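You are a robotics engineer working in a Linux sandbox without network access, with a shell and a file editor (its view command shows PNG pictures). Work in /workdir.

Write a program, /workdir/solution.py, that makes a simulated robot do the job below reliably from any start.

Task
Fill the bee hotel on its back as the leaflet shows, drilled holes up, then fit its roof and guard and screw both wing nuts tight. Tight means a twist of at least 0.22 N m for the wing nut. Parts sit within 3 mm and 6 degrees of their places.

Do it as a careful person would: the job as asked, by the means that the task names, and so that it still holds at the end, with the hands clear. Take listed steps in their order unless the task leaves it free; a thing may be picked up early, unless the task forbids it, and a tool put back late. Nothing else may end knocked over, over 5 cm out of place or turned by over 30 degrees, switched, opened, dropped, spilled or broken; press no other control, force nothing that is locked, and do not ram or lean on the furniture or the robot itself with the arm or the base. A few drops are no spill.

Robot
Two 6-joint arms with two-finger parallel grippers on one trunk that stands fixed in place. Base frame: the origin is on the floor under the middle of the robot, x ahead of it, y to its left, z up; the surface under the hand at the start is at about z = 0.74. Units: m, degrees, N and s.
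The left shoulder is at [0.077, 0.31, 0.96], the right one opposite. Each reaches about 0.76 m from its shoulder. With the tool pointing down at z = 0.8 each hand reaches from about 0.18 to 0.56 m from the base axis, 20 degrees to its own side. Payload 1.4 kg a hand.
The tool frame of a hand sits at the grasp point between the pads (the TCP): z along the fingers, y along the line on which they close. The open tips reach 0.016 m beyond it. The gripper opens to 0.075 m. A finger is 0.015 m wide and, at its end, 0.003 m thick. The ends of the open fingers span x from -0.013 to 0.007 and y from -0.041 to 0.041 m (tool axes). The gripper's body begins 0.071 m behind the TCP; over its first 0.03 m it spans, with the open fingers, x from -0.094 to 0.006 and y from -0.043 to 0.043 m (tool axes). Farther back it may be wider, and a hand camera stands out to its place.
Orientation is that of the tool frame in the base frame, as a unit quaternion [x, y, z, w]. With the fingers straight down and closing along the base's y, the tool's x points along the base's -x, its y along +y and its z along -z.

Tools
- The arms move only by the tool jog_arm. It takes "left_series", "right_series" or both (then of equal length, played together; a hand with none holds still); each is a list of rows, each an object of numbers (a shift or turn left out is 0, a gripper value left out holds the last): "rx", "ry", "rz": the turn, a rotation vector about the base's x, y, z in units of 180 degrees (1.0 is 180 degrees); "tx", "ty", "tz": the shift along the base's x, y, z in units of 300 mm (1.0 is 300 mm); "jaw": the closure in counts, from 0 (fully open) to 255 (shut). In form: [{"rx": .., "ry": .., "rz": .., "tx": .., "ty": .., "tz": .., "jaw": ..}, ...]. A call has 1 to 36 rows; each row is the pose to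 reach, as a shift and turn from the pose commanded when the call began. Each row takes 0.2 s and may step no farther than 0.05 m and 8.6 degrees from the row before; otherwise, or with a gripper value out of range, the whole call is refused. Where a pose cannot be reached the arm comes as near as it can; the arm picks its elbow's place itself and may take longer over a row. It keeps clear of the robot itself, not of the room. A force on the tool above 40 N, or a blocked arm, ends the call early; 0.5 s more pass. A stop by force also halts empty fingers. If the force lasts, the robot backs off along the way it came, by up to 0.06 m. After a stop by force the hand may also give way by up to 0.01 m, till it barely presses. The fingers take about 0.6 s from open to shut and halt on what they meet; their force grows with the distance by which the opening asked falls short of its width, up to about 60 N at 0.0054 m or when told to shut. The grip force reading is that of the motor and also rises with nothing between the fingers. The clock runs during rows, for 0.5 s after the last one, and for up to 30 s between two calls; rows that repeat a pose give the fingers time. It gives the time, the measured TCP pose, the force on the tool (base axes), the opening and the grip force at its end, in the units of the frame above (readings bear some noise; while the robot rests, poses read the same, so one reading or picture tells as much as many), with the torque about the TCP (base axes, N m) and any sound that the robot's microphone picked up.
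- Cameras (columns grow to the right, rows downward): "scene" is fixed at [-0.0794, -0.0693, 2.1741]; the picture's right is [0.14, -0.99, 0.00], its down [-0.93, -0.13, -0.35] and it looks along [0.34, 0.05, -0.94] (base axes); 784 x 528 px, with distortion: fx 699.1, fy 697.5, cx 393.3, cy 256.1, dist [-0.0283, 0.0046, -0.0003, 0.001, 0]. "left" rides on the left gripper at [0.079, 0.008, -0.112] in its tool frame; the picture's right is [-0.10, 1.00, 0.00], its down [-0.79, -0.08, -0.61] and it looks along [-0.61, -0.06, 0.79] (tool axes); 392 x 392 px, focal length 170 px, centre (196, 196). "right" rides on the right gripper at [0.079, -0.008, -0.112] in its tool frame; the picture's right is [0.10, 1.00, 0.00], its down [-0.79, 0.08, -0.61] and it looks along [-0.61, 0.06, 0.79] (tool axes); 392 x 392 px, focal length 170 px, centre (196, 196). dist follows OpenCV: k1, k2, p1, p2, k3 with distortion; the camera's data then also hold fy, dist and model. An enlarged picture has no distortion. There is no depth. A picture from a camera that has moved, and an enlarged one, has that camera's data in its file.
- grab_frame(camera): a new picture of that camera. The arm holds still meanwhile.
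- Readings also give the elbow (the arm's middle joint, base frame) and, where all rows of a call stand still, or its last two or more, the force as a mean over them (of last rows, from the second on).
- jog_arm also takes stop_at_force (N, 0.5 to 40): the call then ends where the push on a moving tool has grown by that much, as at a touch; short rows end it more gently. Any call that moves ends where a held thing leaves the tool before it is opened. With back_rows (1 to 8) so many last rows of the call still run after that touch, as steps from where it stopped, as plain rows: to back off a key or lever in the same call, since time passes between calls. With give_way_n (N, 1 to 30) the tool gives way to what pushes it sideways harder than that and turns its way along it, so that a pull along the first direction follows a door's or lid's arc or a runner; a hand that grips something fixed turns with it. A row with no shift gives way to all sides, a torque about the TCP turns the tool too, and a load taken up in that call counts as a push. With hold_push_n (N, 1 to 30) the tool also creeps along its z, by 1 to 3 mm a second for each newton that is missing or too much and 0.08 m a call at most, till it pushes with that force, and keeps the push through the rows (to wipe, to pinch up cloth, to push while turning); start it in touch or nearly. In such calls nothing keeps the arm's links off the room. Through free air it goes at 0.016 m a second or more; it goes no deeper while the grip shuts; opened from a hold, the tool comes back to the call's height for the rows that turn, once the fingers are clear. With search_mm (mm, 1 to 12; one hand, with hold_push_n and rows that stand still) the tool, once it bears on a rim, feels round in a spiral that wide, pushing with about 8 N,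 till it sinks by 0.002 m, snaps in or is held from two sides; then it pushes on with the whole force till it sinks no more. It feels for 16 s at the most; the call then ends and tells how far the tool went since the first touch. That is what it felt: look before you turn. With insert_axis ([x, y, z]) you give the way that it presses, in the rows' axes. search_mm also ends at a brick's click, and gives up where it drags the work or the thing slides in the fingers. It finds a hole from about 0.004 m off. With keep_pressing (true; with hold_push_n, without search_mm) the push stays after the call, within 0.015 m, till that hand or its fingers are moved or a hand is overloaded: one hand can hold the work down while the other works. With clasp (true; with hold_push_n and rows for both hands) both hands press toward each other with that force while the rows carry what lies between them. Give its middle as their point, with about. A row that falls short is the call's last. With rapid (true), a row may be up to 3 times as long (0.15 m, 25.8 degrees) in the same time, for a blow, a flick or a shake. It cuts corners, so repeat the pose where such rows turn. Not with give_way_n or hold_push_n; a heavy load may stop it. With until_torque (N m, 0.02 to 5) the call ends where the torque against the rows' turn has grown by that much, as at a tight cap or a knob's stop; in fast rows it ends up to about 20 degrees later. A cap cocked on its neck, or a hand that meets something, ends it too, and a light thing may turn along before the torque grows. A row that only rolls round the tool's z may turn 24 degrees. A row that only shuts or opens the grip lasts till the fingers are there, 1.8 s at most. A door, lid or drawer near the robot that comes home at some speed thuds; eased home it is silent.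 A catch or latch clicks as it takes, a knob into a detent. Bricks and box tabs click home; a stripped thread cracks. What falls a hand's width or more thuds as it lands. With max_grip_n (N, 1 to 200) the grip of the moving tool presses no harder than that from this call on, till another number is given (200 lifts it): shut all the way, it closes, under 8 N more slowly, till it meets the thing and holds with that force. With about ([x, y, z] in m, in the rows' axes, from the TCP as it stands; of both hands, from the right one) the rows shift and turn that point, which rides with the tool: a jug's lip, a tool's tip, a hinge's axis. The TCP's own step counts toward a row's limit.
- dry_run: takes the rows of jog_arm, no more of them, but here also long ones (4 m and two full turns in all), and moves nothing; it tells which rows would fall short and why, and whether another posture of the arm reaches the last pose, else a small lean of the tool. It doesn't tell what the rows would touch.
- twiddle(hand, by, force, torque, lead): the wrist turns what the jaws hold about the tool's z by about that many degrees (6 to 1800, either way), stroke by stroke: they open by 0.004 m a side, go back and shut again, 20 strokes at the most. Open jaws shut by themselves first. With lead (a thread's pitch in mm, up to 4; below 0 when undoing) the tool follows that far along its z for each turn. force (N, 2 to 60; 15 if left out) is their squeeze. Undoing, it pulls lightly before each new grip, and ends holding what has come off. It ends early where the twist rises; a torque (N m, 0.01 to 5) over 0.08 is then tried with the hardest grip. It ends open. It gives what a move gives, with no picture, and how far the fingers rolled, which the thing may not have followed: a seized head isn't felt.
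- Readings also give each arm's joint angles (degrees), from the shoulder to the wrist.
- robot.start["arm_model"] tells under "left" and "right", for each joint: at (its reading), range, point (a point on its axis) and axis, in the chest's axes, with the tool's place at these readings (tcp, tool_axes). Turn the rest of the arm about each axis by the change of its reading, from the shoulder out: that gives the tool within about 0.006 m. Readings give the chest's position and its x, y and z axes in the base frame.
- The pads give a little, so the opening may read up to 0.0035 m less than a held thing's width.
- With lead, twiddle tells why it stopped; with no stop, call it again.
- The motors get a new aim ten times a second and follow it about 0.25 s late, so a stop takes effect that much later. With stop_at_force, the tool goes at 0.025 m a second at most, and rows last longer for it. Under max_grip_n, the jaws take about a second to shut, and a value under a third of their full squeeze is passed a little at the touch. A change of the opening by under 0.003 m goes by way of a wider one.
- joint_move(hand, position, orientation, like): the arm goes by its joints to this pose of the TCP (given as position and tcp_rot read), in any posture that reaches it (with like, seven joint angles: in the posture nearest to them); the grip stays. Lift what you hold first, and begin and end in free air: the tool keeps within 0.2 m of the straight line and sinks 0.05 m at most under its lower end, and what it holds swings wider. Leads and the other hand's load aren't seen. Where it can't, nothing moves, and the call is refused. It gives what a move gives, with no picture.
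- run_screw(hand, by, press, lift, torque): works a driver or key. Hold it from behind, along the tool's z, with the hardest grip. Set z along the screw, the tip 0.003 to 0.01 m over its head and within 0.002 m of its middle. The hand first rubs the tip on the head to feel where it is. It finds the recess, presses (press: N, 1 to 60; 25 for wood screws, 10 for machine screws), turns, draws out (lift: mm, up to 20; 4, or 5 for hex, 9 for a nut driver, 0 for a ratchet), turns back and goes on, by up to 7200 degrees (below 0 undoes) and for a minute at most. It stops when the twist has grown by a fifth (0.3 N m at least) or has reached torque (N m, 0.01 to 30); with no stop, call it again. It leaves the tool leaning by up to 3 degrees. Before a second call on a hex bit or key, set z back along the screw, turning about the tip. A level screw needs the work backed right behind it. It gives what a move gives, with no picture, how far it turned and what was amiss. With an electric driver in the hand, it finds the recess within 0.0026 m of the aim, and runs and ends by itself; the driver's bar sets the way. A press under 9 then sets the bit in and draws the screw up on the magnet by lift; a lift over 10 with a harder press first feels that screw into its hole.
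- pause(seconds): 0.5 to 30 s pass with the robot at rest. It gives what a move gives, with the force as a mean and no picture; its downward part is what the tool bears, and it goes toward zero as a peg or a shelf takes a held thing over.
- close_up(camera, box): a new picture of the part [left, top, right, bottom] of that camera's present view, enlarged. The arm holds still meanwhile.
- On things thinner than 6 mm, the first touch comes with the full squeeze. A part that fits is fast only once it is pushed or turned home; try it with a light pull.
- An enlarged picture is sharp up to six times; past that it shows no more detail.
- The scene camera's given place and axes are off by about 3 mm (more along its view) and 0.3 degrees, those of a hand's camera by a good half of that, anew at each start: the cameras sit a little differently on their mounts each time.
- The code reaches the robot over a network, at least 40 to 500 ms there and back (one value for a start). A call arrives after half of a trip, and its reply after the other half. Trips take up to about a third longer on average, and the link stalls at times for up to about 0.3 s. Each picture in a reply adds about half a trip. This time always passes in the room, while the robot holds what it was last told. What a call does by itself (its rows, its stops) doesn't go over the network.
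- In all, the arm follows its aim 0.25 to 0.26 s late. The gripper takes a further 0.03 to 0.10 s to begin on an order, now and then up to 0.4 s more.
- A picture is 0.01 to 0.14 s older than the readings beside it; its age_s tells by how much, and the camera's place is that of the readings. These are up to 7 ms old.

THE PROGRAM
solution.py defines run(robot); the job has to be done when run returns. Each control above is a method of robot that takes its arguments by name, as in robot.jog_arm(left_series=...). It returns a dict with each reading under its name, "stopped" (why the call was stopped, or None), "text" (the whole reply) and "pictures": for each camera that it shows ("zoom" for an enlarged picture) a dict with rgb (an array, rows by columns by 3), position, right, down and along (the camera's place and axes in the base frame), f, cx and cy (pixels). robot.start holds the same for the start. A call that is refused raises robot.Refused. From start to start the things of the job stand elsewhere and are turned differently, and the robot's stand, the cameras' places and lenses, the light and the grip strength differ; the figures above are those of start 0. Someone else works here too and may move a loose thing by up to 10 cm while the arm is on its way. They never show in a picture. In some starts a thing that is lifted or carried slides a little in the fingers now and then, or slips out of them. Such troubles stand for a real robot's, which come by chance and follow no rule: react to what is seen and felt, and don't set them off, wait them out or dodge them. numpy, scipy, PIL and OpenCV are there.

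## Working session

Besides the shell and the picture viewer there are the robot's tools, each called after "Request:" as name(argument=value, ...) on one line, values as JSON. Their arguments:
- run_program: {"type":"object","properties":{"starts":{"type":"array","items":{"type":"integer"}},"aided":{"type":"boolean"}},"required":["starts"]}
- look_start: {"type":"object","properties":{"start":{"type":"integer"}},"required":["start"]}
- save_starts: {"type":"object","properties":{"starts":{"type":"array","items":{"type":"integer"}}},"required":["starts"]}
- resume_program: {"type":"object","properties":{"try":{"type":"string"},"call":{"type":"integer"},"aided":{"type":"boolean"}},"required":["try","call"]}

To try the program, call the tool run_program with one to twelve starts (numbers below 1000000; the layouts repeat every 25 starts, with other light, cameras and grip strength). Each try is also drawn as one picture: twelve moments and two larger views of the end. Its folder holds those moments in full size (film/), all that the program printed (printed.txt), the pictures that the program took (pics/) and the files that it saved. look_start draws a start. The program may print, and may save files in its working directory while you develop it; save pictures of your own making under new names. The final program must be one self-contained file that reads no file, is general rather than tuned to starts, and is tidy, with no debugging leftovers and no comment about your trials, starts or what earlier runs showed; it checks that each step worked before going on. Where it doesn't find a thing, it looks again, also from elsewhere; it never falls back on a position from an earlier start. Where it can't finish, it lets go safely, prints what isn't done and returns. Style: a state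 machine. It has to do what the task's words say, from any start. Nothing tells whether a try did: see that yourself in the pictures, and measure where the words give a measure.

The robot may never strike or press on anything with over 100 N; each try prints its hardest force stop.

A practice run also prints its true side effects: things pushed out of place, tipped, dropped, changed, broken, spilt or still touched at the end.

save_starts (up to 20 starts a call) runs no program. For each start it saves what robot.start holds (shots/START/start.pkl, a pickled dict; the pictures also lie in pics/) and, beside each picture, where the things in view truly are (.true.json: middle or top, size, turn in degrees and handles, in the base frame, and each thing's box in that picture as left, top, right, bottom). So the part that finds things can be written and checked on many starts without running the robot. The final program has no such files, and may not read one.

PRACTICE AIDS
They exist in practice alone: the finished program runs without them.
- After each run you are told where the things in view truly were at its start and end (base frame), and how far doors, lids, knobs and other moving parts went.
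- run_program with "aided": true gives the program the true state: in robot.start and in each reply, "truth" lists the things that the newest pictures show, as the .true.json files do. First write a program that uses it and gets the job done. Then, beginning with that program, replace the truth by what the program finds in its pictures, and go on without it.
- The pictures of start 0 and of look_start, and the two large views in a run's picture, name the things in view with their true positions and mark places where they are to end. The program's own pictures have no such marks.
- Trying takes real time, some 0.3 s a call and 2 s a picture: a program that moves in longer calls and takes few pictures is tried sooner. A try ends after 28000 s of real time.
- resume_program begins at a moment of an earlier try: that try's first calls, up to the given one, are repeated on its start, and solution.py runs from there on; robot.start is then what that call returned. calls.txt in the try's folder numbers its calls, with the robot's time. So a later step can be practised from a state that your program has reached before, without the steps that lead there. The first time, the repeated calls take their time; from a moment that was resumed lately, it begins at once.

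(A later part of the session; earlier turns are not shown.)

```bash
cd /workdir/src; cat kinds.py cam.py fit.py plan.py
```

```text
from things import *

UPRIGHT, LYING, ON_EDGE = np.eye(3), turn(Y, 90), turn(X, 90)
END_OVER_END = pose(turn(Y, 180), LENGTH * Z)
HALF_TURN = range(0, 180, 12)
SKEWS = vec(0, -7, 7, -14, 14, -21, 21, -28, 28)


class Grip:
    """A pinch at a point of a thing, which lies `beyond` the TCP. The fingers slant from its axis toward `way`.

    T is the hand's pose in the thing's frame. Shut from a skewed pose, the pads turn the thing to match."""

    def __init__(self, width, point, way, slant, beyond=0.008, cost=0.0, frame=np.eye(4)):
        R, point = tool_axes(way, slant), vec(*point)
        T = pose(R, point - beyond * R[:, 2])
        self.skewed = frame @ np.array([turned(T, turn(cross(R[:, 1], Z), skew), point) for skew in SKEWS])
        self.T, self.width, self.cost = self.skewed[0], width, cost


def top_grips(widths, frames=(np.eye(4),)):
    """Pinches near the top of a filling, for its width across each way."""
    return [Grip(width, (0, 0, LENGTH - depth), way, slant, beyond, cost + 40 * (width - min(widths.values())), frame)
            for way, width in widths.items() for frame in frames for slant in range(-90, 91, 5)
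            for depth, beyond, cost in ((0.004, 0.008, 0.4), (0.008, 0.011, 0.8), (0.018, 0.0105, 0.2), (0.018, 0.006, 0.0))]


def divider_grips():
    return [Grip(0.0078, (x, 0, LENGTH - depth), 0, slant, cost=cost + abs(x) * 20)
            for x in (-0.04, -0.02, 0.02, 0.04) for slant in range(-30, 31, 10) for depth, cost in ((0.011, 0), (0.005, 0.5))]


def case_grips():
    spots = [(0.0157, (x, b * 0.0662), 0) for x in (-0.04, -0.014, 0.014, 0.04) for b in (-1, 1)]
    spots += [(0.0159, (a * 0.077, y), 90) for y in (-0.03, 0.03) for a in (-1, 1)]
    return [Grip(width, (*point, RIM - depth), way + back, slant, cost=cost + 30 * min(map(abs, point)))
            for width, point, way in spots for back in (0, 180) for slant in range(-20, 41, 10)
            for depth, cost in ((0.014, 0), (0.004, 4))]


def roof_grips():
    grips = []
    for a in (-1, 1):
        along = unit([a * ROOF_FOOT, -ROOF_APEX, 0])
        ridge = vec(0, ROOF_APEX + ROOF_BOARD / abs(along[0]) / 2, ROOF_TOP - 0.011)
        grips += [Grip(ROOF_BOARD, ridge + away * along, heading(along) + back, slant, cost=40 * away)
                  for away in (0.025, 0.04, 0.055) for back in (0, 180) for slant in range(-30, 51, 10)]
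    return grips


def nut_grips():
    hub = [Grip(0.0144, (0, 0, 0.011), 0, slant) for slant in range(-30, 31, 10)]
    wings = [Grip(0.0354, (0, 0, 0.0135), 90, way * slant, 0.0125, 2.0) for way in (-1, 1) for slant in range(50, 116, 5)]
    return hub + wings


class Kind:
    """A sort of thing. A posture is a way in which it rests, the turns about the vertical that look different,
    and the height of its outline. The tint is its redness and yellowness beside the table's."""

    def __init__(self, name, shape, postures, tint=None, grips=(), turns=1, reversible=False, weight=0.0, squeeze=20):
        self.name, self.shape, self.postures, self.tint = name, shape, postures, tint
        self.grips, self.weight, self.squeeze = grips, weight, squeeze
        self.symmetries = np.array([pose(turn(Z, 360 * k / turns)) @ flip for k in range(turns)
                                    for flip in (np.eye(4), END_OVER_END)[:1 + reversible]])

    def resting(self, R, x, y, support):
        """Its pose when it rests, turned by R, with its middle over (x, y)."""
        middle = R @ self.shape.middle
        return pose(R, vec(x - middle[0], y - middle[1], support - (self.shape.corners @ R[2]).min()))


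def round_postures(radius):
    return [(UPRIGHT, [0], LENGTH), (LYING, HALF_TURN, 1.2 * radius)]


BOTH_ENDS = (np.eye(4), END_OVER_END)
DIVIDER_POSTURES = [(UPRIGHT, range(0, 180, 3), LENGTH)]
TRUNK = Kind("trunk", trunk_shape(), [])
BENCH = Kind("tray", tray_shape(), [(UPRIGHT, np.arange(-6, 6.1, 0.75), 0.004)])
BOARD = Kind("parts board", board_shape(), [(UPRIGHT, np.arange(-15, 15.1, 1.5), 0.008)])
LEAFLET = Kind("leaflet", leaflet_shape(), [(UPRIGHT, np.arange(-25, 25.1, 1), 0.003)], (-0.1, -0.1))
CASE = Kind("case", case_shape(), [(UPRIGHT, range(0, 180, 6), RIM)], (0.1, -0.02), case_grips(), weight=5.4, squeeze=60)
LONG_DIVIDER = Kind("long divider", divider_shape(0.0735, True), DIVIDER_POSTURES, None, divider_grips(), 2, weight=0.3)
SHORT_DIVIDER = Kind("short divider", divider_shape(0.0625, False), DIVIDER_POSTURES, None, divider_grips(), 2, weight=0.3)
CANE = Kind("bamboo cane", pipe_shape(0.009, 0.0054), round_postures(0.009), (0.01, 0.2), top_grips({0: 0.018}), 24, True)
TUBE = Kind("nesting tube", pipe_shape(0.012, 0.0089), round_postures(0.012), (0.08, 0.07), top_grips({0: 0.024}), 24, True)
BLOCK = Kind("drilled block", block_shape(), [(UPRIGHT, HALF_TURN, LENGTH), (LYING, HALF_TURN, 0.029), (ON_EDGE, HALF_TURN, 0.051)],
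             None, top_grips({0: 0.0508, 90: 0.0288}, BOTH_ENDS), 2, weight=0.4, squeeze=35)
LOG = Kind("birch log", log_shape(), round_postures(0.025), None, top_grips({0: 0.05}, BOTH_ENDS), 24, weight=0.6, squeeze=35)
ROOF = Kind("roof", roof_shape(), [(UPRIGHT, range(0, 360, 4), ROOF_TOP)], (-0.3, 0.0), roof_grips(), weight=2.0, squeeze=55)
GUARD = Kind("guard", guard_shape(), [(UPRIGHT, range(0, 180, 4), GUARD_PLATE)], (-0.3, 0.0),
             [Grip(0.0112, (0, 0, 0.018), 0, slant) for slant in range(-20, 31, 10)], 2, weight=0.5, squeeze=35)
NUT = Kind("wing nut", nut_shape(), [(UPRIGHT, HALF_TURN, 0.014), (turn(X, 107), range(0, 360, 15), 0.009)], (0.03, 0.25),
           nut_grips(), 2)
GROUND, FIXED, DRILLED = (BENCH, BOARD), (TRUNK, BENCH, BOARD, LEAFLET), (BLOCK, LOG)


class Place:
    """Where a part belongs, in the case's frame. Above that it is free of the case from the height `entry` on,
    and it may be let go at any of the heights in `releases`."""

    def __init__(self, kind, point, entry=RIM - FLOOR, releases=(0.0, 0.009, 0.0165, 0.019), yaws=(0,)):
        self.kind, self.T, self.entry, self.releases = kind, pose(turn(Z, yaws[0]), point), entry, releases
        self.turns = np.array([pose(turn(Z, yaw - yaws[0])) @ same for yaw in yaws for same in kind.symmetries])


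PLACES = ([Place(LONG_DIVIDER, (0, 0, FLOOR), releases=[0]), Place(SHORT_DIVIDER, (0, 0, FLOOR), releases=[0], yaws=[90])]
          + [Place(CANE, (*peg, FLOOR)) for peg in CANE_PEGS] + [Place(TUBE, (*peg, FLOOR)) for peg in TUBE_PEGS]
          + [Place(BLOCK, (x, -0.031, FLOOR)) for x in (0.0196, 0.0534)] + [Place(LOG, (-0.0365, 0.031, FLOOR))]
          + [Place(ROOF, (0, 0.083, LEDGE), LUG_TOP - LEDGE, [0]), Place(GUARD, (0, 0, RIM), STUD_TOP - RIM, [0])]
          + [Place(NUT, (a * STUD_X, 0, RIM + GUARD_PLATE), 0.015, [0.006], range(0, 180, 15)) for a in (1, -1)])
ROOF_PLACE = next(place for place in PLACES if place.kind is ROOF)
from kinds import *


class View:
    """A hand camera's picture. T has the columns right, down, along and the eye; `hand` hides part of it."""

    def __init__(self, data, T, hand, wood=None):
        self.rgb = np.asarray(data["rgb"])
        self.T = T
        self.f = float(data["f"])
        self.centre = vec(data["cx"], data["cy"]) - 0.5
        self.size = vec(self.rgb.shape[1], self.rgb.shape[0])
        self.hand = hand
        self.wood = self.table_colour() if wood is None else wood

    @property
    def eye(self):
        return self.T[:3, 3]

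    def tone(self):
        """The picture on a scale where the table top is a neutral grey, whatever the light and the camera."""
        return cv2.GaussianBlur(np.sqrt(self.rgb * (0.5 / self.wood).astype(np.float32) + np.float32(0.02)), (0, 0), 0.7)

    def table_colour(self):
        x, y = np.meshgrid(np.arange(0.3, 0.65, 0.005), np.arange(-0.4, 0.4, 0.005))
        points = np.stack([x.ravel(), y.ravel(), np.full(x.size, TABLE)], 1)
        u, v = self.project(points[self.shows(points)]).astype(int).T
        return np.median(self.rgb[v, u], axis=0) + 1.0

    def clear(self):
        """1 where the hand leaves the picture free."""
        u, v = np.meshgrid(*((np.arange(64) + 0.5) * n / 64 - 0.5 for n in self.size))
        far = self.eye + 0.3 * self.rays(np.stack([u.ravel(), v.ravel()], 1))
        free = ~self.hand.hides(self.eye, far, 0.003).reshape(64, 64)
        return cv2.resize(free.astype(np.float32), tuple(self.size.astype(int)))

    def depth(self, points):
        return (points - self.eye) @ self.T[:3, 2]

    def project(self, points):
        local = (points - self.eye) @ self.T[:3, :3]
        return self.f * local[..., :2] / np.maximum(local[..., 2:], 1e-4) + self.centre

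    def rays(self, uv):
        flat = (np.asarray(uv, float) - self.centre) / self.f
        return flat @ self.T[:3, :2].T + self.T[:3, 2]

    def on_level(self, uv, z):
        d = self.rays(uv)
        return self.eye + d * ((z - self.eye[2]) / d[..., 2])[..., None]

    def across(self, points, tangents):
        """Pixels of edge points, the edges' normals there, and pixels along these per metre of a point's shift."""
        uv = self.project(points)
        along = self.project(points + 1e-4 * tangents) - uv
        normals = np.stack([-along[:, 1], along[:, 0]], 1) / (np.linalg.norm(along, axis=1)[:, None] + 1e-12)
        local = np.column_stack([self.f * normals, -(normals * (uv - self.centre)).sum(1)])
        return uv, normals, local @ self.T[:3, :3].T / self.depth(points)[:, None]

    def shows(self, points, others=()):
        """Which points lie in the picture, hidden neither by the hand nor by the other bodies."""
        uv = self.project(points)
        shown = (self.depth(points) > 0.02) & (uv > 3).all(1) & (uv < self.size - 4).all(1)
        if shown.any():
            shown &= ~self.hand.hides(self.eye, points, 0.0015)
            sight = unit(points.mean(0) - self.eye)
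            for body in others:
                aside = norm(cross(body.middle - self.eye, sight))
                if aside < body.shape.radius + np.ptp(points, axis=0).max():
                    shown &= ~body.hides(self.eye, points, 0.0003)
        return shown


def camera_pose(data):
    return pose(orthonormal(np.array([data["right"], data["down"], data["along"]], float).T), data["position"])
from cam import *

EDGE_SHARING = 4


def spread(across, up, tilt, spin, axes=np.eye(3), pivot=np.zeros(3)):
    """How well a pose is known beforehand, as an information matrix.

    The figures are metres and degrees along the given axes, and hold for the point at `pivot` from its origin."""
    sigma = np.concatenate([np.broadcast_to(across, 2), [up], np.radians([*np.broadcast_to(tilt, 2), spin])])
    frame = np.kron(np.eye(2), axes)
    frame[3:, :3] = np.cross(pivot, axes.T).T
    return frame @ np.diag(sigma ** -2.0) @ frame.T


class Fit(Body):
    """A shape laid on its edges in pictures: `quality` is the share of them that were met, `seen` the share in view."""

    def __init__(self, shape, T, quality=0.0, seen=0.0, information=None):
        super().__init__(shape, T)
        self.quality, self.seen, self.information = quality, seen, information


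def visible_edges(view, body, others):
    """The body's edge points and directions that the picture can show, and their share of all that face the eye."""
    eye = body.local(view.eye)
    points, tangents = body.shape.edges(eye)
    facing = body.shape.entry(eye, points, -0.0003) >= 1
    sight = (points - eye) / np.linalg.norm(points - eye, axis=1)[:, None]
    facing &= np.abs((sight * tangents).sum(1)) < 0.97
    points, tangents = points[facing], tangents[facing]
    world = apply(body.T, points)
    shown = view.shows(world, others)
    return points[shown], tangents[shown], float(shown.mean())


def edge_peaks(view, uv, normals, reach):
    """Along each normal: the offsets of the sharp edges within reach, and how much each one counts."""
    steps = np.arange(-reach - 3, reach + 3.01, 0.5, dtype=np.float32)
    along = np.stack([normals[:, 1], -normals[:, 0]], 1)
    grid = (uv[:, None] + normals[:, None] * steps[None, :, None]).astype(np.float32)
    slopes = []
    for k in (-1.3, 1.3):
        line = cv2.remap(view.tone, grid + (k * along[:, None]).astype(np.float32), None, cv2.INTER_LINEAR,
                         borderMode=cv2.BORDER_REPLICATE)
        slopes.append(line[:, 2:] - line[:, :-2])
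    slope = np.sqrt(np.maximum((slopes[0] * slopes[1]).sum(2), 0))
    before, here, after = slope[:, 3:-5], slope[:, 4:-4], slope[:, 5:-3]
    sharp = np.maximum(here - 0.6 * np.minimum(slope[:, :-8], slope[:, 8:]), 0) * ((here >= after) & (here > before))
    offsets = steps[5:-5] + 0.25 * np.clip((before - after) / np.minimum(before - 2 * here + after, -1e-9), -1, 1)
    best = np.argsort(-sharp, axis=1)[:, :4]
    sharp = np.take_along_axis(sharp, best, 1)
    return np.take_along_axis(offsets, best, 1), sharp ** 2 / (sharp ** 2 + 0.014 ** 2) * (1 + np.minimum(sharp, 0.1) * 3)


def fit_edges(views, shape, guess, prior, reach, others=(), start=None, slack=0.0):
    """Move the shape from its guessed pose, by up to about `reach` metres, onto the edges in the pictures.

    `slack` is the distance by which each picture may be off to the side."""
    T, asides = guess if start is None else start, np.zeros(2 * len(views))
    belief = np.eye(6 + len(asides))
    belief[:6, :6] = prior
    for stage in (1.0, 0.5, 0.0):
        rows, offsets, weights, widths, seen = [], [], [], [], 0.0
        for k, view in enumerate(views):
            points, tangents, share = visible_edges(view, Body(shape, T), others)
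            seen = max(seen, share)
            if len(points) < 4:
                continue
            world = apply(T, points)
            uv, normals, pull = view.across(world, tangents @ T[:3, :3].T)
            scale = np.median(np.linalg.norm(pull, axis=1))
            finest = math.hypot(0.75, 0.25 * slack * scale)
            pixels = float(np.clip(stage * reach * scale, 3 * finest, 24))
            found = edge_peaks(view, uv + slack * scale * asides[2 * k:2 * k + 2], normals, round(pixels))
            own = np.zeros((len(uv), len(asides)))
            own[:, 2 * k:2 * k + 2] = slack * scale * normals
            rows.append(np.hstack([pull, np.cross(world - T[:3, 3], pull), own]))
            offsets.append(found[0])
            weights.append(found[1])
            widths.append(np.tile([pixels, finest], (len(uv), 1)))
        if not rows:
            return Fit(shape, T)
        rows, offsets, weights, widths = (np.concatenate(a) for a in (rows, offsets, weights, widths))
        step, back = np.zeros(len(belief)), np.append(difference(guess, T), -asides)
        for narrow in (0.6, 0.45, 0.3, 0.22, 0.15):
            sigma = np.maximum(widths[:, 0] * narrow, widths[:, 1])
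            votes = weights * np.exp(-0.5 * ((offsets - (rows @ step)[:, None]) / sigma[:, None]) ** 2)
            total = votes.sum(1)
            trust = total / (total + 0.25) / sigma ** 2 / EDGE_SHARING
            information = rows.T @ (rows * trust[:, None])
            target = (votes * offsets).sum(1) / (total + 1e-9)
            step = np.linalg.solve(information + belief, rows.T @ (trust * target) + belief @ back)
        T, asides = nudged(T, step[:6]), asides + step[6:]
    return Fit(shape, T, float(np.minimum(votes.max(1), 1).mean()), seen, information[:6, :6])


def sweep(view, body, others, reach):
    """The body's pose after the level shift, within reach, that lays its edges best on the picture's."""
    points, tangents, _ = visible_edges(view, body, others)
    if len(points) < 8:
        return body.T
    world = apply(body.T, points)
    uv, normals, pull = view.across(world, tangents @ body.T[:3, :3].T)
    step = max(reach / 12, 1.2 / np.median(np.linalg.norm(pull, axis=1)))
    steps = np.arange(-int(reach / step), int(reach / step) + 1) * step
    shifts = np.array([(x, y, 0) for x in steps for y in steps])
    grid = view.project(world + shifts[:, None]).astype(np.float32)
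    soft = cv2.GaussianBlur(view.tone, (0, 0), 0.5 * step * np.median(np.linalg.norm(pull, axis=1)))
    dx, dy = (cv2.remap(cv2.Sobel(soft, cv2.CV_32F, *order, scale=0.25), grid, None, cv2.INTER_LINEAR)
              for order in ((1, 0), (0, 1)))
    across = ((dx * normals[:, :1] + dy * normals[:, 1:]) ** 2).sum(2)
    total = (dx * dx + dy * dy).sum(2)
    score = ((2 * across - total) / (total + 0.03 ** 2)).mean(1) - 0.03 * (shifts ** 2).sum(1) / reach ** 2
    return shifted(body.T, shifts[np.argmax(score)])
from fit import *


def tint_share(tone, tint):
    r, g, b = np.moveaxis(np.log(tone + 0.01), -1, 0)
    along, across = (r - g) * tint[0] + (g - b) * tint[1], (r - g) * tint[1] - (g - b) * tint[0]
    return np.clip((1.4 * along - 0.7 * np.abs(across)) / np.dot(tint, tint) - 0.1, 0, 1)


class Plan:
    """Pictures laid on one level and averaged, as if seen from straight above; rows run along x, columns along y."""

    def __init__(self, views, z, low, high, cell):
        self.z, self.low, self.cell = z, np.array(low, float), cell
        self.x, self.y = np.meshgrid(*(np.arange(a, b, cell) for a, b in zip(low, high)), indexing="ij")
        self.weight = np.full(self.x.shape, 1e-6, np.float32)
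        self.colour, self.edges = (np.zeros((*self.x.shape, 3), np.float32) for _ in range(2))
        for view in views:
            self.add(view)
        self.colour /= self.weight[..., None]
        self.edges /= self.weight[..., None] + 0.02

    def add(self, view):
        rough = np.stack([self.x[::8, ::8], self.y[::8, ::8], np.full_like(self.x[::8, ::8], self.z)], -1)
        uv = view.project(rough)
        near = np.linalg.norm(rough - view.eye, axis=2) < 2.2 * (view.eye[2] - self.z)
        rows, columns = np.nonzero(near & (uv > 0).all(2) & (uv < view.size).all(2))
        if not len(rows):
            return
        part = tuple(slice(max(8 * k.min() - 8, 0), 8 * k.max() + 8) for k in (rows, columns))
        sight = (np.stack([self.x[part], self.y[part], np.full_like(self.x[part], self.z)], -1) - view.eye).astype(np.float32)
        local = cv2.transform(sight, view.T[:3, :3].T)
        depth = np.maximum(local[..., 2], 0.03)
        uv = (view.f * local[..., :2] / depth[..., None] + view.centre).astype(np.float32)
        steep = -sight[..., 2] / np.sqrt(cv2.transform(sight * sight, np.ones((1, 3))))
        weight = cv2.erode(cv2.remap(view.clear, uv, None, cv2.INTER_LINEAR), np.ones((3, 3)))
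        weight *= steep ** 3 / (0.5 + (depth / (view.f * self.cell)) ** 2)
        tone = cv2.remap(view.tone, uv, None, cv2.INTER_LINEAR, borderMode=cv2.BORDER_REPLICATE)
        dx, dy = (cv2.Sobel(tone, cv2.CV_32F, *order, scale=0.25) for order in ((0, 1), (1, 0)))
        xx, yy, xy = (cv2.transform(a * b, np.ones((1, 3))) for a, b in ((dx, dx), (dy, dy), (dx, dy)))
        self.weight[part] += weight
        self.colour[part] += weight[..., None] * tone
        self.edges[part] += cv2.merge([xx - yy, 2 * xy, xx + yy]) * (weight / (xx + yy + 0.12 ** 2))[..., None]

    def place(self, index):
        return vec(*(self.low + np.array(index) * self.cell), self.z)

    def blank(self, score, body):
        """Rule out the cells under a body."""
        cells = ((body.corners[:, :2] - self.low) / self.cell)[:, ::-1].astype(np.int32)
        cv2.fillConvexPoly(score, cv2.convexHull(cells), 0.0)

    def tinted(self, tint):
        """From 0 to 1: how far each cell's colour has gone from the table's toward this redness and yellowness."""
        return tint_share(self.colour, tint) * (self.weight > 0.02)

    def along(self, degrees):
        """For each cell, how clearly an edge runs through it in this direction."""
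        a = math.radians(2 * degrees)
        return -math.cos(a) * self.edges[..., 0] - math.sin(a) * self.edges[..., 1]

    def mean_over(self, layers, offsets):
        """For each cell, the mean of what the layers hold, each at its own offset from the cell."""
        total = np.zeros(self.x.shape, np.float32)
        for layer, steps in zip(layers, np.round(offsets[:, :2] / self.cell).astype(int)):
            to, come = (tuple(slice(max(0, way * k), max(0, n + min(0, way * k))) for k, n in zip(steps, total.shape))
                        for way in (-1, 1))
            total[to] += layer[come]
        return total / len(offsets)


def peaks(score, apart, count):
    """The highest local maxima of a map, at least `apart` cells from each other."""
    score, found = score.copy(), []
    for _ in range(count):
        i, j = np.unravel_index(np.argmax(score), score.shape)
        found.append((float(score[i, j]), (i, j)))
        cv2.circle(score, (int(j), int(i)), int(apart), -9.0, -1)
    return found
```

```bash
cd /workdir/src; cat find.py arm.py calib.py
```

```text
from plan import *

FIELD = (vec(0.17, -0.74), vec(0.87, 0.74))
LEVEL_STEP = TRAY - TABLE
VIEW_SLACK = 0.0015


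class Thing(Body):
    """One of the things on the table, where it was last seen. A fitted part has its seat in the case's frame."""

    def __init__(self, kind, T, quality=1.0):
        super().__init__(kind.shape, T)
        self.kind, self.quality, self.seat = kind, quality, None


@functools.lru_cache(None)
def outline(kind, posture):
    """What shows from above at a posture's level, from the middle: its sides (points and directions) and its faces."""
    R, _, level = kind.postures[posture]
    T = kind.resting(R, 0, 0, 0)
    eye = apply(inv(T), 50 * Z)
    points, tangents = kind.shape.edges(eye)
    keep = (kind.shape.entry(eye, points, -0.0003) >= 1) & (np.abs(tangents @ R[2]) < 0.5)
    points, tangents = apply(T, points[keep]), tangents[keep] @ R.T
    keep = np.abs(points[:, 2] - level) < 0.0095
    points, angles = points[keep], np.degrees(np.arctan2(tangents[keep, 1], tangents[keep, 0]))
    lengthwise = np.abs(wrap(angles, 180)) < 45
    sides = [lengthwise, ~lengthwise]
    if kind.shape.radius < 0.05:
        sides = [side & (way * points[:, 1 - k] > 0) for k, side in enumerate(sides) for way in (-1, 1)]
    steps = np.linspace(-kind.shape.radius, kind.shape.radius, 45)
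    grid = np.stack([*(a.ravel() for a in np.meshgrid(steps, steps)), np.full(len(steps) ** 2, max(level - 0.004, 0.001))], 1)
    grid = grid[(Body(kind.shape, T).distance(grid) < 0) & (np.linalg.norm(grid[:, None] - points, axis=2).min(1) < 0.02)]
    return [(some(points[side], 80), some(angles[side], 80)) for side in sides if side.any()], some(grid, 40)


def best_views(views, body, others, count):
    """The sharpest pictures of a body, each from a place of its own."""
    probes = apply(body.T, some(body.shape.points, 20))
    ranked = []
    for view in views:
        sight = body.middle - view.eye
        uv = view.project(probes)
        inside = ((uv > 0) & (uv < view.size)).all(1).mean()
        if inside > 0.2:
            ranked.append((inside ** 3 * math.sqrt(view.f) * -sight[2] / norm(sight) ** 3, view))
    ranked = sorted(ranked, key=lambda entry: -entry[0])[:4 * count]
    ranked = sorted(((worth * view.shows(probes, others).mean() ** 2, view) for worth, view in ranked), key=lambda entry: -entry[0])
    chosen = []
    for worth, view in ranked:
        if worth > 0.2 / count * ranked[0][0] and all(norm(view.eye - other.eye) > 0.02 for other in chosen):
            chosen.append(view)
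    return chosen[:count]


def overlap(a, b, depth=0.003):
    """Whether two bodies take the same room."""
    if norm(a.middle - b.middle) > a.shape.radius + b.shape.radius:
        return False
    return any(other.distance(np.vstack([apply(one.T, one.shape.points), one.middle])).min() < -depth
               for one, other in ((a, b), (b, a)))


def tint_seen(views, thing, others):
    """How far the thing's surface shows the tint of its kind."""
    shares = []
    for view in views:
        points = apply(thing.T, visible_edges(view, thing, others)[0])
        if len(points) > 4:
            u, v = view.project(thing.middle + 0.75 * (points - thing.middle)).astype(int).T
            shares.append(tint_share(view.tone[v.clip(0, view.size[1] - 1).astype(int), u.clip(0, view.size[0] - 1).astype(int)],
                                     thing.kind.tint).mean())
    return float(np.mean(shares)) if shares else 0.0


class Finder:
    """Finds things in a set of pictures: outlines laid on plans suggest places, edge fits confirm them."""

    def __init__(self, views, low=FIELD[0], high=FIELD[1], cell=0.0015):
        self.views, self.low, self.high, self.cell, self.plans = views, low, high, cell, {}

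    def plan(self, z):
        step = round((z - TABLE - 0.002) / LEVEL_STEP)
        if step not in self.plans:
            self.plans[step] = Plan(self.views, TABLE + 0.002 + step * LEVEL_STEP, self.low, self.high, self.cell)
        return self.plans[step]

    def open_ground(self, plan, kind, support, known):
        """1 where the thing's middle may be when it rests at this height, else 0."""
        ground = np.ones(plan.x.shape, np.float32)
        inside = np.full(plan.x.shape, -1.0)
        for thing in known:
            if thing.kind not in (BENCH, BOARD):
                plan.blank(ground, thing)
                continue
            x, y, _ = np.moveaxis(thing.local(np.stack([plan.x, plan.y, plan.x], -1)), -1, 0)
            inside = np.maximum(inside, np.minimum(TRAY_HALF[0] - np.abs(x), TRAY_HALF[1] - np.abs(y)))
            if thing.kind is BENCH:
                front, left = {LEAFLET: (0.2, TABLE_LEFT), BOARD: (TABLE_FRONT + 0.17, -0.45)}.get(kind, (TABLE_FRONT, TABLE_LEFT))
                ground[(x < front - 0.005) | (y > left) | (y < TABLE_RIGHT)] = 0
        return ground * (inside > -0.6 * kind.shape.radius if support == TRAY else inside < 0.3 * kind.shape.radius)

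    def suggestions(self, kind, known, count):
        """For each posture the poses at which the outline is met best, on all its sides."""
        found = []
        for posture, (R, yaws, level) in enumerate(kind.postures):
            sides, faces = outline(kind, posture)
            here = []
            for support in (TABLE, TRAY) if kind.shape.radius < 0.15 else (TABLE,):
                plan = self.plan(support + level)
                along = functools.lru_cache(None)(plan.along)
                tint = None if kind.tint is None else plan.tinted(kind.tint)
                best, which = np.full(plan.x.shape, -1, np.float32), np.zeros(plan.x.shape, np.float32)
                for yaw in yaws:
                    spin = turn(Z, yaw).T
                    scores = [plan.mean_over([along(round((a + yaw) / 12) * 12 % 180) for a in angles], points @ spin)
                              for points, angles in sides]
                    score = (sum(scores) / len(scores) + functools.reduce(np.minimum, scores)) / 2
                    if tint is not None:
                        score += 0.5 * plan.mean_over([tint] * len(faces), faces @ spin)
                    which[score > best] = yaw
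                    best = np.maximum(best, score)
                here += [(score, kind.resting(turn(Z, which[at]) @ R, *plan.place(at)[:2], support))
                         for score, at in peaks(best * self.open_ground(plan, kind, support, known), 0.008 / self.cell, count) if score > 0]
            found += sorted(here, key=lambda entry: -entry[0])[:count]
        return found

    def confirm(self, kind, T, known, leans=False):
        """The thing as the sharpest pictures show it near this pose: flat on what is under it, or else tilted."""
        guess = Body(kind.shape, T)
        solid = [thing for thing in known if thing.kind not in (BENCH, BOARD)]
        fixed = kind in (BENCH, BOARD, LEAFLET)
        views = best_views(self.views, guess, solid, 8 if fixed else 4)
        if len(views) < 2:
            return Thing(kind, T, 0.0)
        reach = min(0.008, 0.2 * kind.shape.radius)
        top = vec(*guess.middle[:2], guess.corners[:, 2].max())

        def fitted(start, up, tilt):
            prior = spread(0.008, up, tilt, 8, pivot=top - T[:3, 3])
            fit = fit_edges(views, kind.shape, start, prior, reach, solid, slack=VIEW_SLACK)
            return fit_edges(views, kind.shape, start, prior, reach, solid, fit.T, VIEW_SLACK) if fit.quality > 0.4 else fit

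        best = fitted(T, 0.0007, 0.3)
        if not fixed and best.quality > 0.3:
            tilts = [turn(turn(Z, way) @ X, 13) for way in range(0, 360, 60) if leans]
            tilted = max((fitted(turned(best.T, R, top), 0.004, 6) for R in [np.eye(3)] + tilts), key=lambda fit: fit.quality)
            if tilted.quality > best.quality + 0.06:
                best = tilted
        thing = Thing(kind, best.T, best.quality * min(1.0, best.seen / 0.5))
        if kind.tint is not None and kind.shape.radius < 0.05:
            thing.quality += 0.6 * (min(tint_seen(views, thing, solid), 0.8) - 0.7)
        return thing

    def sole(self, kind, known, count=5):
        """The best match for a large thing of which there is just one."""
        found = [(score, self.confirm(kind, T, known)) for score, T in self.suggestions(kind, known, count)]
        return max(found, key=lambda entry: entry[0] + entry[1].quality, default=(0, None))[1]

    def small(self, wanted, known):
        """Up to the wanted number of each kind. Clear matches come first and then hide the doubtful ones."""
        found = []
        for least, more in ((0.74, 3), (0.64, 6), (0.54, 10)):
            candidates = []
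            for kind, count in wanted.items():
                missing = count - sum(thing.kind is kind for thing in found)
                tried = []
                for _, T in self.suggestions(kind, known + found, 2 * missing + more) if missing else ():
                    guess = Body(kind.shape, T)
                    if not any(norm((guess.middle - other.middle)[:2]) < 0.005 and T[2, 2] == other.T[2, 2] for other in tried):
                        tried.append(guess)
                        leans = kind in (BLOCK, LOG) and more > 3 and len(tried) <= missing + 3
                        candidates.append(self.confirm(kind, T, known + found, leans))
            for thing in sorted(candidates, key=lambda thing: -thing.quality):
                if (thing.quality > least and sum(other.kind is thing.kind for other in found) < wanted[thing.kind]
                        and not any(overlap(thing, other) for other in known + found if other.kind not in (BENCH, BOARD))):
                    found.append(thing)
        return found
from kin import *
from plan import *

FRICTION_BAND, BACKLASH = vec(0.27, 0.4, 0.3, 0.3, 0.25, 0.22), 0.12
ROW_SHIFT, ROW_TURN, ROW_TIME, MOST_ROWS = 0.047, math.radians(8.2), 0.2, 36
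STIFFNESS = np.radians([80, 80, 80, 10, 10, 5])
SHAKES = np.outer([1.2, -1, 0.8, -0.65, 0.5, -0.4, 0.3, -0.2, 0, 0, 0, 0], [0.6, 1, -1, 1, 0.7, 0.7])
FULL_GAP = 0.075
NO_PUSH = np.zeros(6)


class Setback(Exception):
    """A step did not work."""


class Slip(Setback):
    """What the hand held has left it."""


class Load:
    """A thing in the hand: its pose in the tool frame, its width between the pads, and the weight that the arm bears."""

    def __init__(self, thing, T, width):
        self.thing, self.T, self.width, self.weight = thing, T, width, 0.0


def wrist_play(q):
    """The hand's weight takes up the play of the fourth joint."""
    return np.multiply.outer(0.27 * np.tanh((179 - q[..., 1:4].sum(-1)) / 7), np.eye(6)[3])


def row_cost(A, B):
    """How many rows of the greatest length lie between two poses."""
    d = difference(B, A)
    return max(norm(d[:3]) / ROW_SHIFT, norm(d[3:]) / ROW_TURN, 1e-6)


def joint_steps(corners):
    """The joint angles at every few degrees along a way."""
    steps = [np.array(corners[0], float)]
    for a, b in zip(corners, corners[1:]):
        steps += list(np.linspace(a, b, int(np.abs(b - a).max() / 3) + 2)[1:])
    return steps


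class Arm:
    """One arm: its readings, its calibration, its moves and its camera."""

    def __init__(self, robot, side):
        self.robot, self.side = robot, side
        self.offsets, self.shift, self.mount = np.zeros(6), np.zeros(3), np.zeros(6)
        self.q = self.wood = self.load = None
        self.sag = np.zeros(6)
        self.read(robot.start)
        self.aim = self.q.copy()
        self.lens = robot.start["pictures"][side]
        self.camera = inv(forward(side, self.q)) @ camera_pose(self.lens)

    def follow(self, motors):
        """Take over new motor angles; the first link trails its motor by the backlash."""
        first = motors[0] if self.q is None else np.clip(self.q[0], motors[0] - BACKLASH, motors[0] + BACKLASH)
        self.q = vec(first, *motors[1:])

    def read(self, reply):
        side = self.side
        q = np.array(reply[side + "_joint angles"], float)[[0, 1, 3, 4, 5, 6]]
        scale = np.repeat([1 / 0.0002, 1 / 0.001], 3)
        miss = difference(pose(quat_matrix(reply[side + "_tcp_rot"]), reply[side + "_position"]), forward(side, q))
        J = jacobian(side, q) * scale[:, None]
        self.follow(q + np.degrees(np.linalg.solve(J.T @ J + np.eye(6) / 0.0007 ** 2, J.T @ (miss * scale))))
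        self.gap = reply[side + "_finger_gap"]
        self.reply = reply

    @property
    def T(self):
        """Where the tool truly is."""
        return self.tool(self.q)

    def tool(self, q):
        return shifted(forward(self.side, q + self.offsets + wrist_play(q + self.offsets)), self.shift)

    def joints(self, T):
        """The joint readings at which the tool is truly at T."""
        q = inverse(self.side, shifted(T, -self.shift))
        return q - wrist_play(q) - self.offsets

    def look(self, point=None, size=None):
        """A new picture: the whole view, or an enlarged one that spans `size` metres around the point."""
        if point is None:
            return self.view(self.robot.grab_frame(camera=self.side)["pictures"][self.side])
        local = apply(inv(self.T @ nudged(self.camera, self.mount)), point)
        scale, width = self.lens["f"] / max(local[2], 0.02), len(self.lens["rgb"])
        half = np.clip(scale * size / 2, width / 12, width / 2)
        u, v = np.clip(scale * local[:2] + (self.lens["cx"], self.lens["cy"]), half, width - half)
        return self.crop([u - half, v - half, u + half, v + half])

    def crop(self, box):
        return self.view(self.robot.close_up(camera=self.side, box=[float(b) for b in box])["pictures"]["zoom"])

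    def view(self, data):
        motors = inverse(self.side, camera_pose(data) @ inv(self.camera))
        if np.isfinite(motors).all():
            self.follow(motors)
        hand = Body(hand_shape(round(self.gap * 1000)), self.T)
        view = View(data, self.T @ nudged(self.camera, self.mount), hand, self.wood)
        self.wood = view.wood
        return view

    def spheres(self, gap=None):
        return hand_spheres(round(1000 * (self.gap if gap is None else gap)), -MIRROR[self.side])

    def station(self, radius, azimuth, lean, height):
        """Joint angles that put the camera at this distance from the shoulder's axis, `azimuth` to the outer side."""
        R = tool_axes(-MIRROR[self.side] * azimuth, lean)
        eye = ARM_BASE[self.side] * (1, 1, 0) + turn(Z, -MIRROR[self.side] * azimuth) @ vec(radius, 0, height)
        return self.joints(pose(R, eye - R @ self.camera[:3, 3]))

    def command(self, q, push=NO_PUSH):
        """What to ask of the soft joints so that they rest at q, bear the load and exert the push (force, torque)."""
        if self.load is not None and self.load.weight:
            lever = forward(self.side, q)[:3, :3] @ apply(self.load.T, self.load.thing.shape.middle)
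            push = push + self.load.weight * np.append(Z, cross(lever, Z))
        return q + self.sag + (jacobian(self.side, q).T @ push / STIFFNESS if push.any() else 0)

    def play(self, path, gap=None, **options):
        """Command these joint angles row by row; False if the twist asked for ended the move."""
        if not np.isfinite(path).all():
            raise Setback("the way is out of reach")
        corners, path = [self.aim] + list(np.clip(path, JOINT_LOW, JOINT_HIGH)), []
        for a, b in zip(corners, corners[1:]):
            rows = row_cost(forward(self.side, a), forward(self.side, b)) / (2.9 if options.get("rapid") else 1.02)
            path += list(np.linspace(a, b, int(rows) + 2)[1:])
        for first in range(0, len(path), MOST_ROWS):
            part, start = path[first:first + MOST_ROWS], forward(self.side, self.aim)
            steps = [difference(forward(self.side, q), start) / np.repeat([0.3, math.pi], 3) for q in part]
            rows = [dict(zip(("tx", "ty", "tz", "rx", "ry", "rz"), map(float, step))) for step in steps]
            if gap is not None:
                rows = [dict(row, jaw=int(np.clip(round(255 * (1 - gap / FULL_GAP)), 0, 255))) for row in rows]
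            self.read(self.robot.jog_arm(**{self.side + "_series": rows}, **options))
            stop = self.reply["stopped"] or next((key for key in self.reply if "out of reach" in key), None)
            self.aim = self.q.copy() if stop else part[-1]
            if stop and "until_torque" in options and "torque grew" in stop:
                return False
            self.check_load(stop)
            if stop:
                raise Setback(stop)
        return True

    def check_load(self, doubt):
        if self.load is not None and doubt:
            self.read(self.robot.pause(seconds=1.5))
        if self.load is not None and self.gap < self.load.width - 0.006:
            raise Slip(f"the {self.load.thing.kind.name} left the fingers")

    def jump(self, q):
        """Go by the joints; afterwards the commanded pose is known exactly."""
        T = forward(self.side, q)
        self.read(self.robot.joint_move(hand=self.side, position=T[:3, 3].tolist(),
                                        orientation=matrix_quat(T[:3, :3]).tolist()))
        self.aim = np.array(q)

    def timed(self, corners, speed=1.0):
        """Rows from the present command through these joint angles that start and end gently."""
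        fine = joint_steps([self.aim] + list(corners))
        poses = [forward(self.side, q) for q in fine]
        cost = np.cumsum([0] + [row_cost(a, b) for a, b in zip(poses, poses[1:])]) / speed
        count = 1
        while True:
            pace = np.minimum(np.minimum(np.arange(count) + 1, count - np.arange(count)) / 3, 1)
            if pace.sum() >= cost[-1]:
                break
            count += 1
        marks = np.cumsum(pace) / pace.sum() * cost[-1]
        return list(np.stack([np.interp(marks, cost, joint) for joint in np.transpose(fine)], 1))

    def travel(self, corners, rest=0, gap=None):
        """Swing through these joint angles, and wait for `rest` rows at the last."""
        aims = [self.command(q) for q in corners]
        aims[-1] += FRICTION_BAND * np.sign(aims[-1] - ([self.aim] + aims)[-2])
        heavy = self.load is not None and self.load.weight > 1
        self.play(self.timed(aims, 0.5 if heavy else 1.0) + aims[-1:] * rest, gap)

    def settle(self, T, tolerance, tries=2):
        """Bring the tool to T: a fading shake works the joints out of their friction, and what remains is learnt."""
        q = self.joints(T)
        for _ in range(tries):
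            aim = self.command(q)
            self.play(self.timed([aim]) + list(aim + SHAKES))
            miss = norm((self.T - T)[:3, 3])
            self.sag = np.clip(self.sag + (q - self.q) * (1.0 if miss > 0.0015 else 0.6), -2.5, 2.5)
            if miss < tolerance:
                break

    def glide(self, A, B, speed, rest=True):
        """Move the tool straight from A to B, leading it by the joints' friction; at rest the lead is dropped."""
        d = difference(B, A)
        count = max(2, math.ceil(max(norm(d[:3]), 0.15 * norm(d[3:])) / speed / ROW_TIME))
        line = self.joints(np.array([between(A, B, s) for s in np.linspace(0, 1, count + 1)]))
        if not np.isfinite(line).all():
            raise Setback("the way is out of reach")
        lead = FRICTION_BAND * np.clip((line[-1] - line[0]) / 0.4, -1, 1)
        path = [self.command(q) + lead for q in line[1:]]
        self.play(path + path[-1:] * 2 + ([path[-1] - lead] if rest else []))

    def push(self, force, twist=0.0):
        """Press down and twist clockwise from where the tool is, without forcing it sideways."""
        aim = self.command(self.q, vec(0, 0, -force, 0, 0, -twist))
        self.play(self.timed([aim], 0.3) + [aim] * 2)

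    def open(self, gap):
        self.load = None
        self.play([self.aim], gap)

    def shut(self, force):
        self.play([self.aim], 0.0, max_grip_n=force)
from arm import *

USUAL_POSTURE = vec(0, 25, 80, 75, 90, 0)
ERROR_SPREAD = vec(0.7, 0.4, 0.4, 2.2, 1.6, 2.0, 0.003, 0.003, 0.002, 0.0013, 0.0013, 0.0013, 0.002, 0.002, 0.002)
CASE_SPREAD = vec(0.05, 0.05, 0.002, 10)
POSE_NOISE = np.repeat([0.0005, math.radians(0.08)], 3)


class Sighting:
    """The case as one picture showed it, kept in the camera's own frame."""

    def __init__(self, arm, view, fit):
        self.arm, self.q, self.seen = arm, arm.q.copy(), inv(view.T) @ fit.T
        covariance = 1.5 * np.linalg.inv(fit.information + np.eye(6)) + np.diag(POSE_NOISE ** 2)
        self.weight = np.linalg.cholesky(np.linalg.inv(covariance)).T

    @property
    def case(self):
        return self.arm.tool(self.q) @ nudged(self.arm.camera, self.arm.mount) @ self.seen


def calibrate(sightings):
    """Set the arms' errors so that all sightings agree on one level case. Gives its pose and each sighting's misfit."""
    arms = list(dict.fromkeys(s.arm for s in sightings))
    first = sightings[0].case

    def adopt(x):
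        for arm, errors in zip(arms, x[4:].reshape(len(arms), -1) * ERROR_SPREAD):
            arm.offsets, drift, arm.mount = np.split(errors, [6, 9])
            swing = forward(arm.side, USUAL_POSTURE + arm.offsets) - forward(arm.side, USUAL_POSTURE)
            arm.shift = drift - swing[:3, 3]
        own = x[:4] * CASE_SPREAD
        return pose(turn(Z, heading(first[:, 0]) + own[3]), vec(*first[:2, 3], TABLE) + own[:3])

    def misses(x):
        case = adopt(x)
        return np.array([s.weight @ difference(s.case, case) for s in sightings])

    x = np.zeros(4 + len(arms) * len(ERROR_SPREAD))
    for step in range(6):
        r = misses(x)
        trust = np.repeat(1 / (1 + (r * r).mean(1) / (4 if step > 1 else 1e4)), 6)
        J = np.stack([(misses(x + 1e-4 * e) - r).ravel() / 1e-4 for e in np.eye(len(x))], 1)
        x -= np.linalg.solve(J.T @ (J * trust[:, None]) + np.eye(len(x)), J.T @ (trust * r.ravel()) + x)
    return adopt(x), np.sqrt((misses(x) ** 2).mean(1))


def viewpoint(arm, point, distance, lean, side=0.0, roll=0.0):
    """Joint angles from which the camera has the point well in view, leaning further out where reach asks for it."""
    azimuth = heading(point - ARM_BASE[arm.side])
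    for more in range(0, 50, 5):
        R = turn(turn(Z, azimuth) @ X, side) @ tool_axes(azimuth, lean + more, roll)
        q = arm.joints(pose(R, point - R @ (arm.camera[:3, 3] + distance * unit([-0.17, 0, 1]))))
        if joint_margin(q) > 4:
            return q
    return None
```

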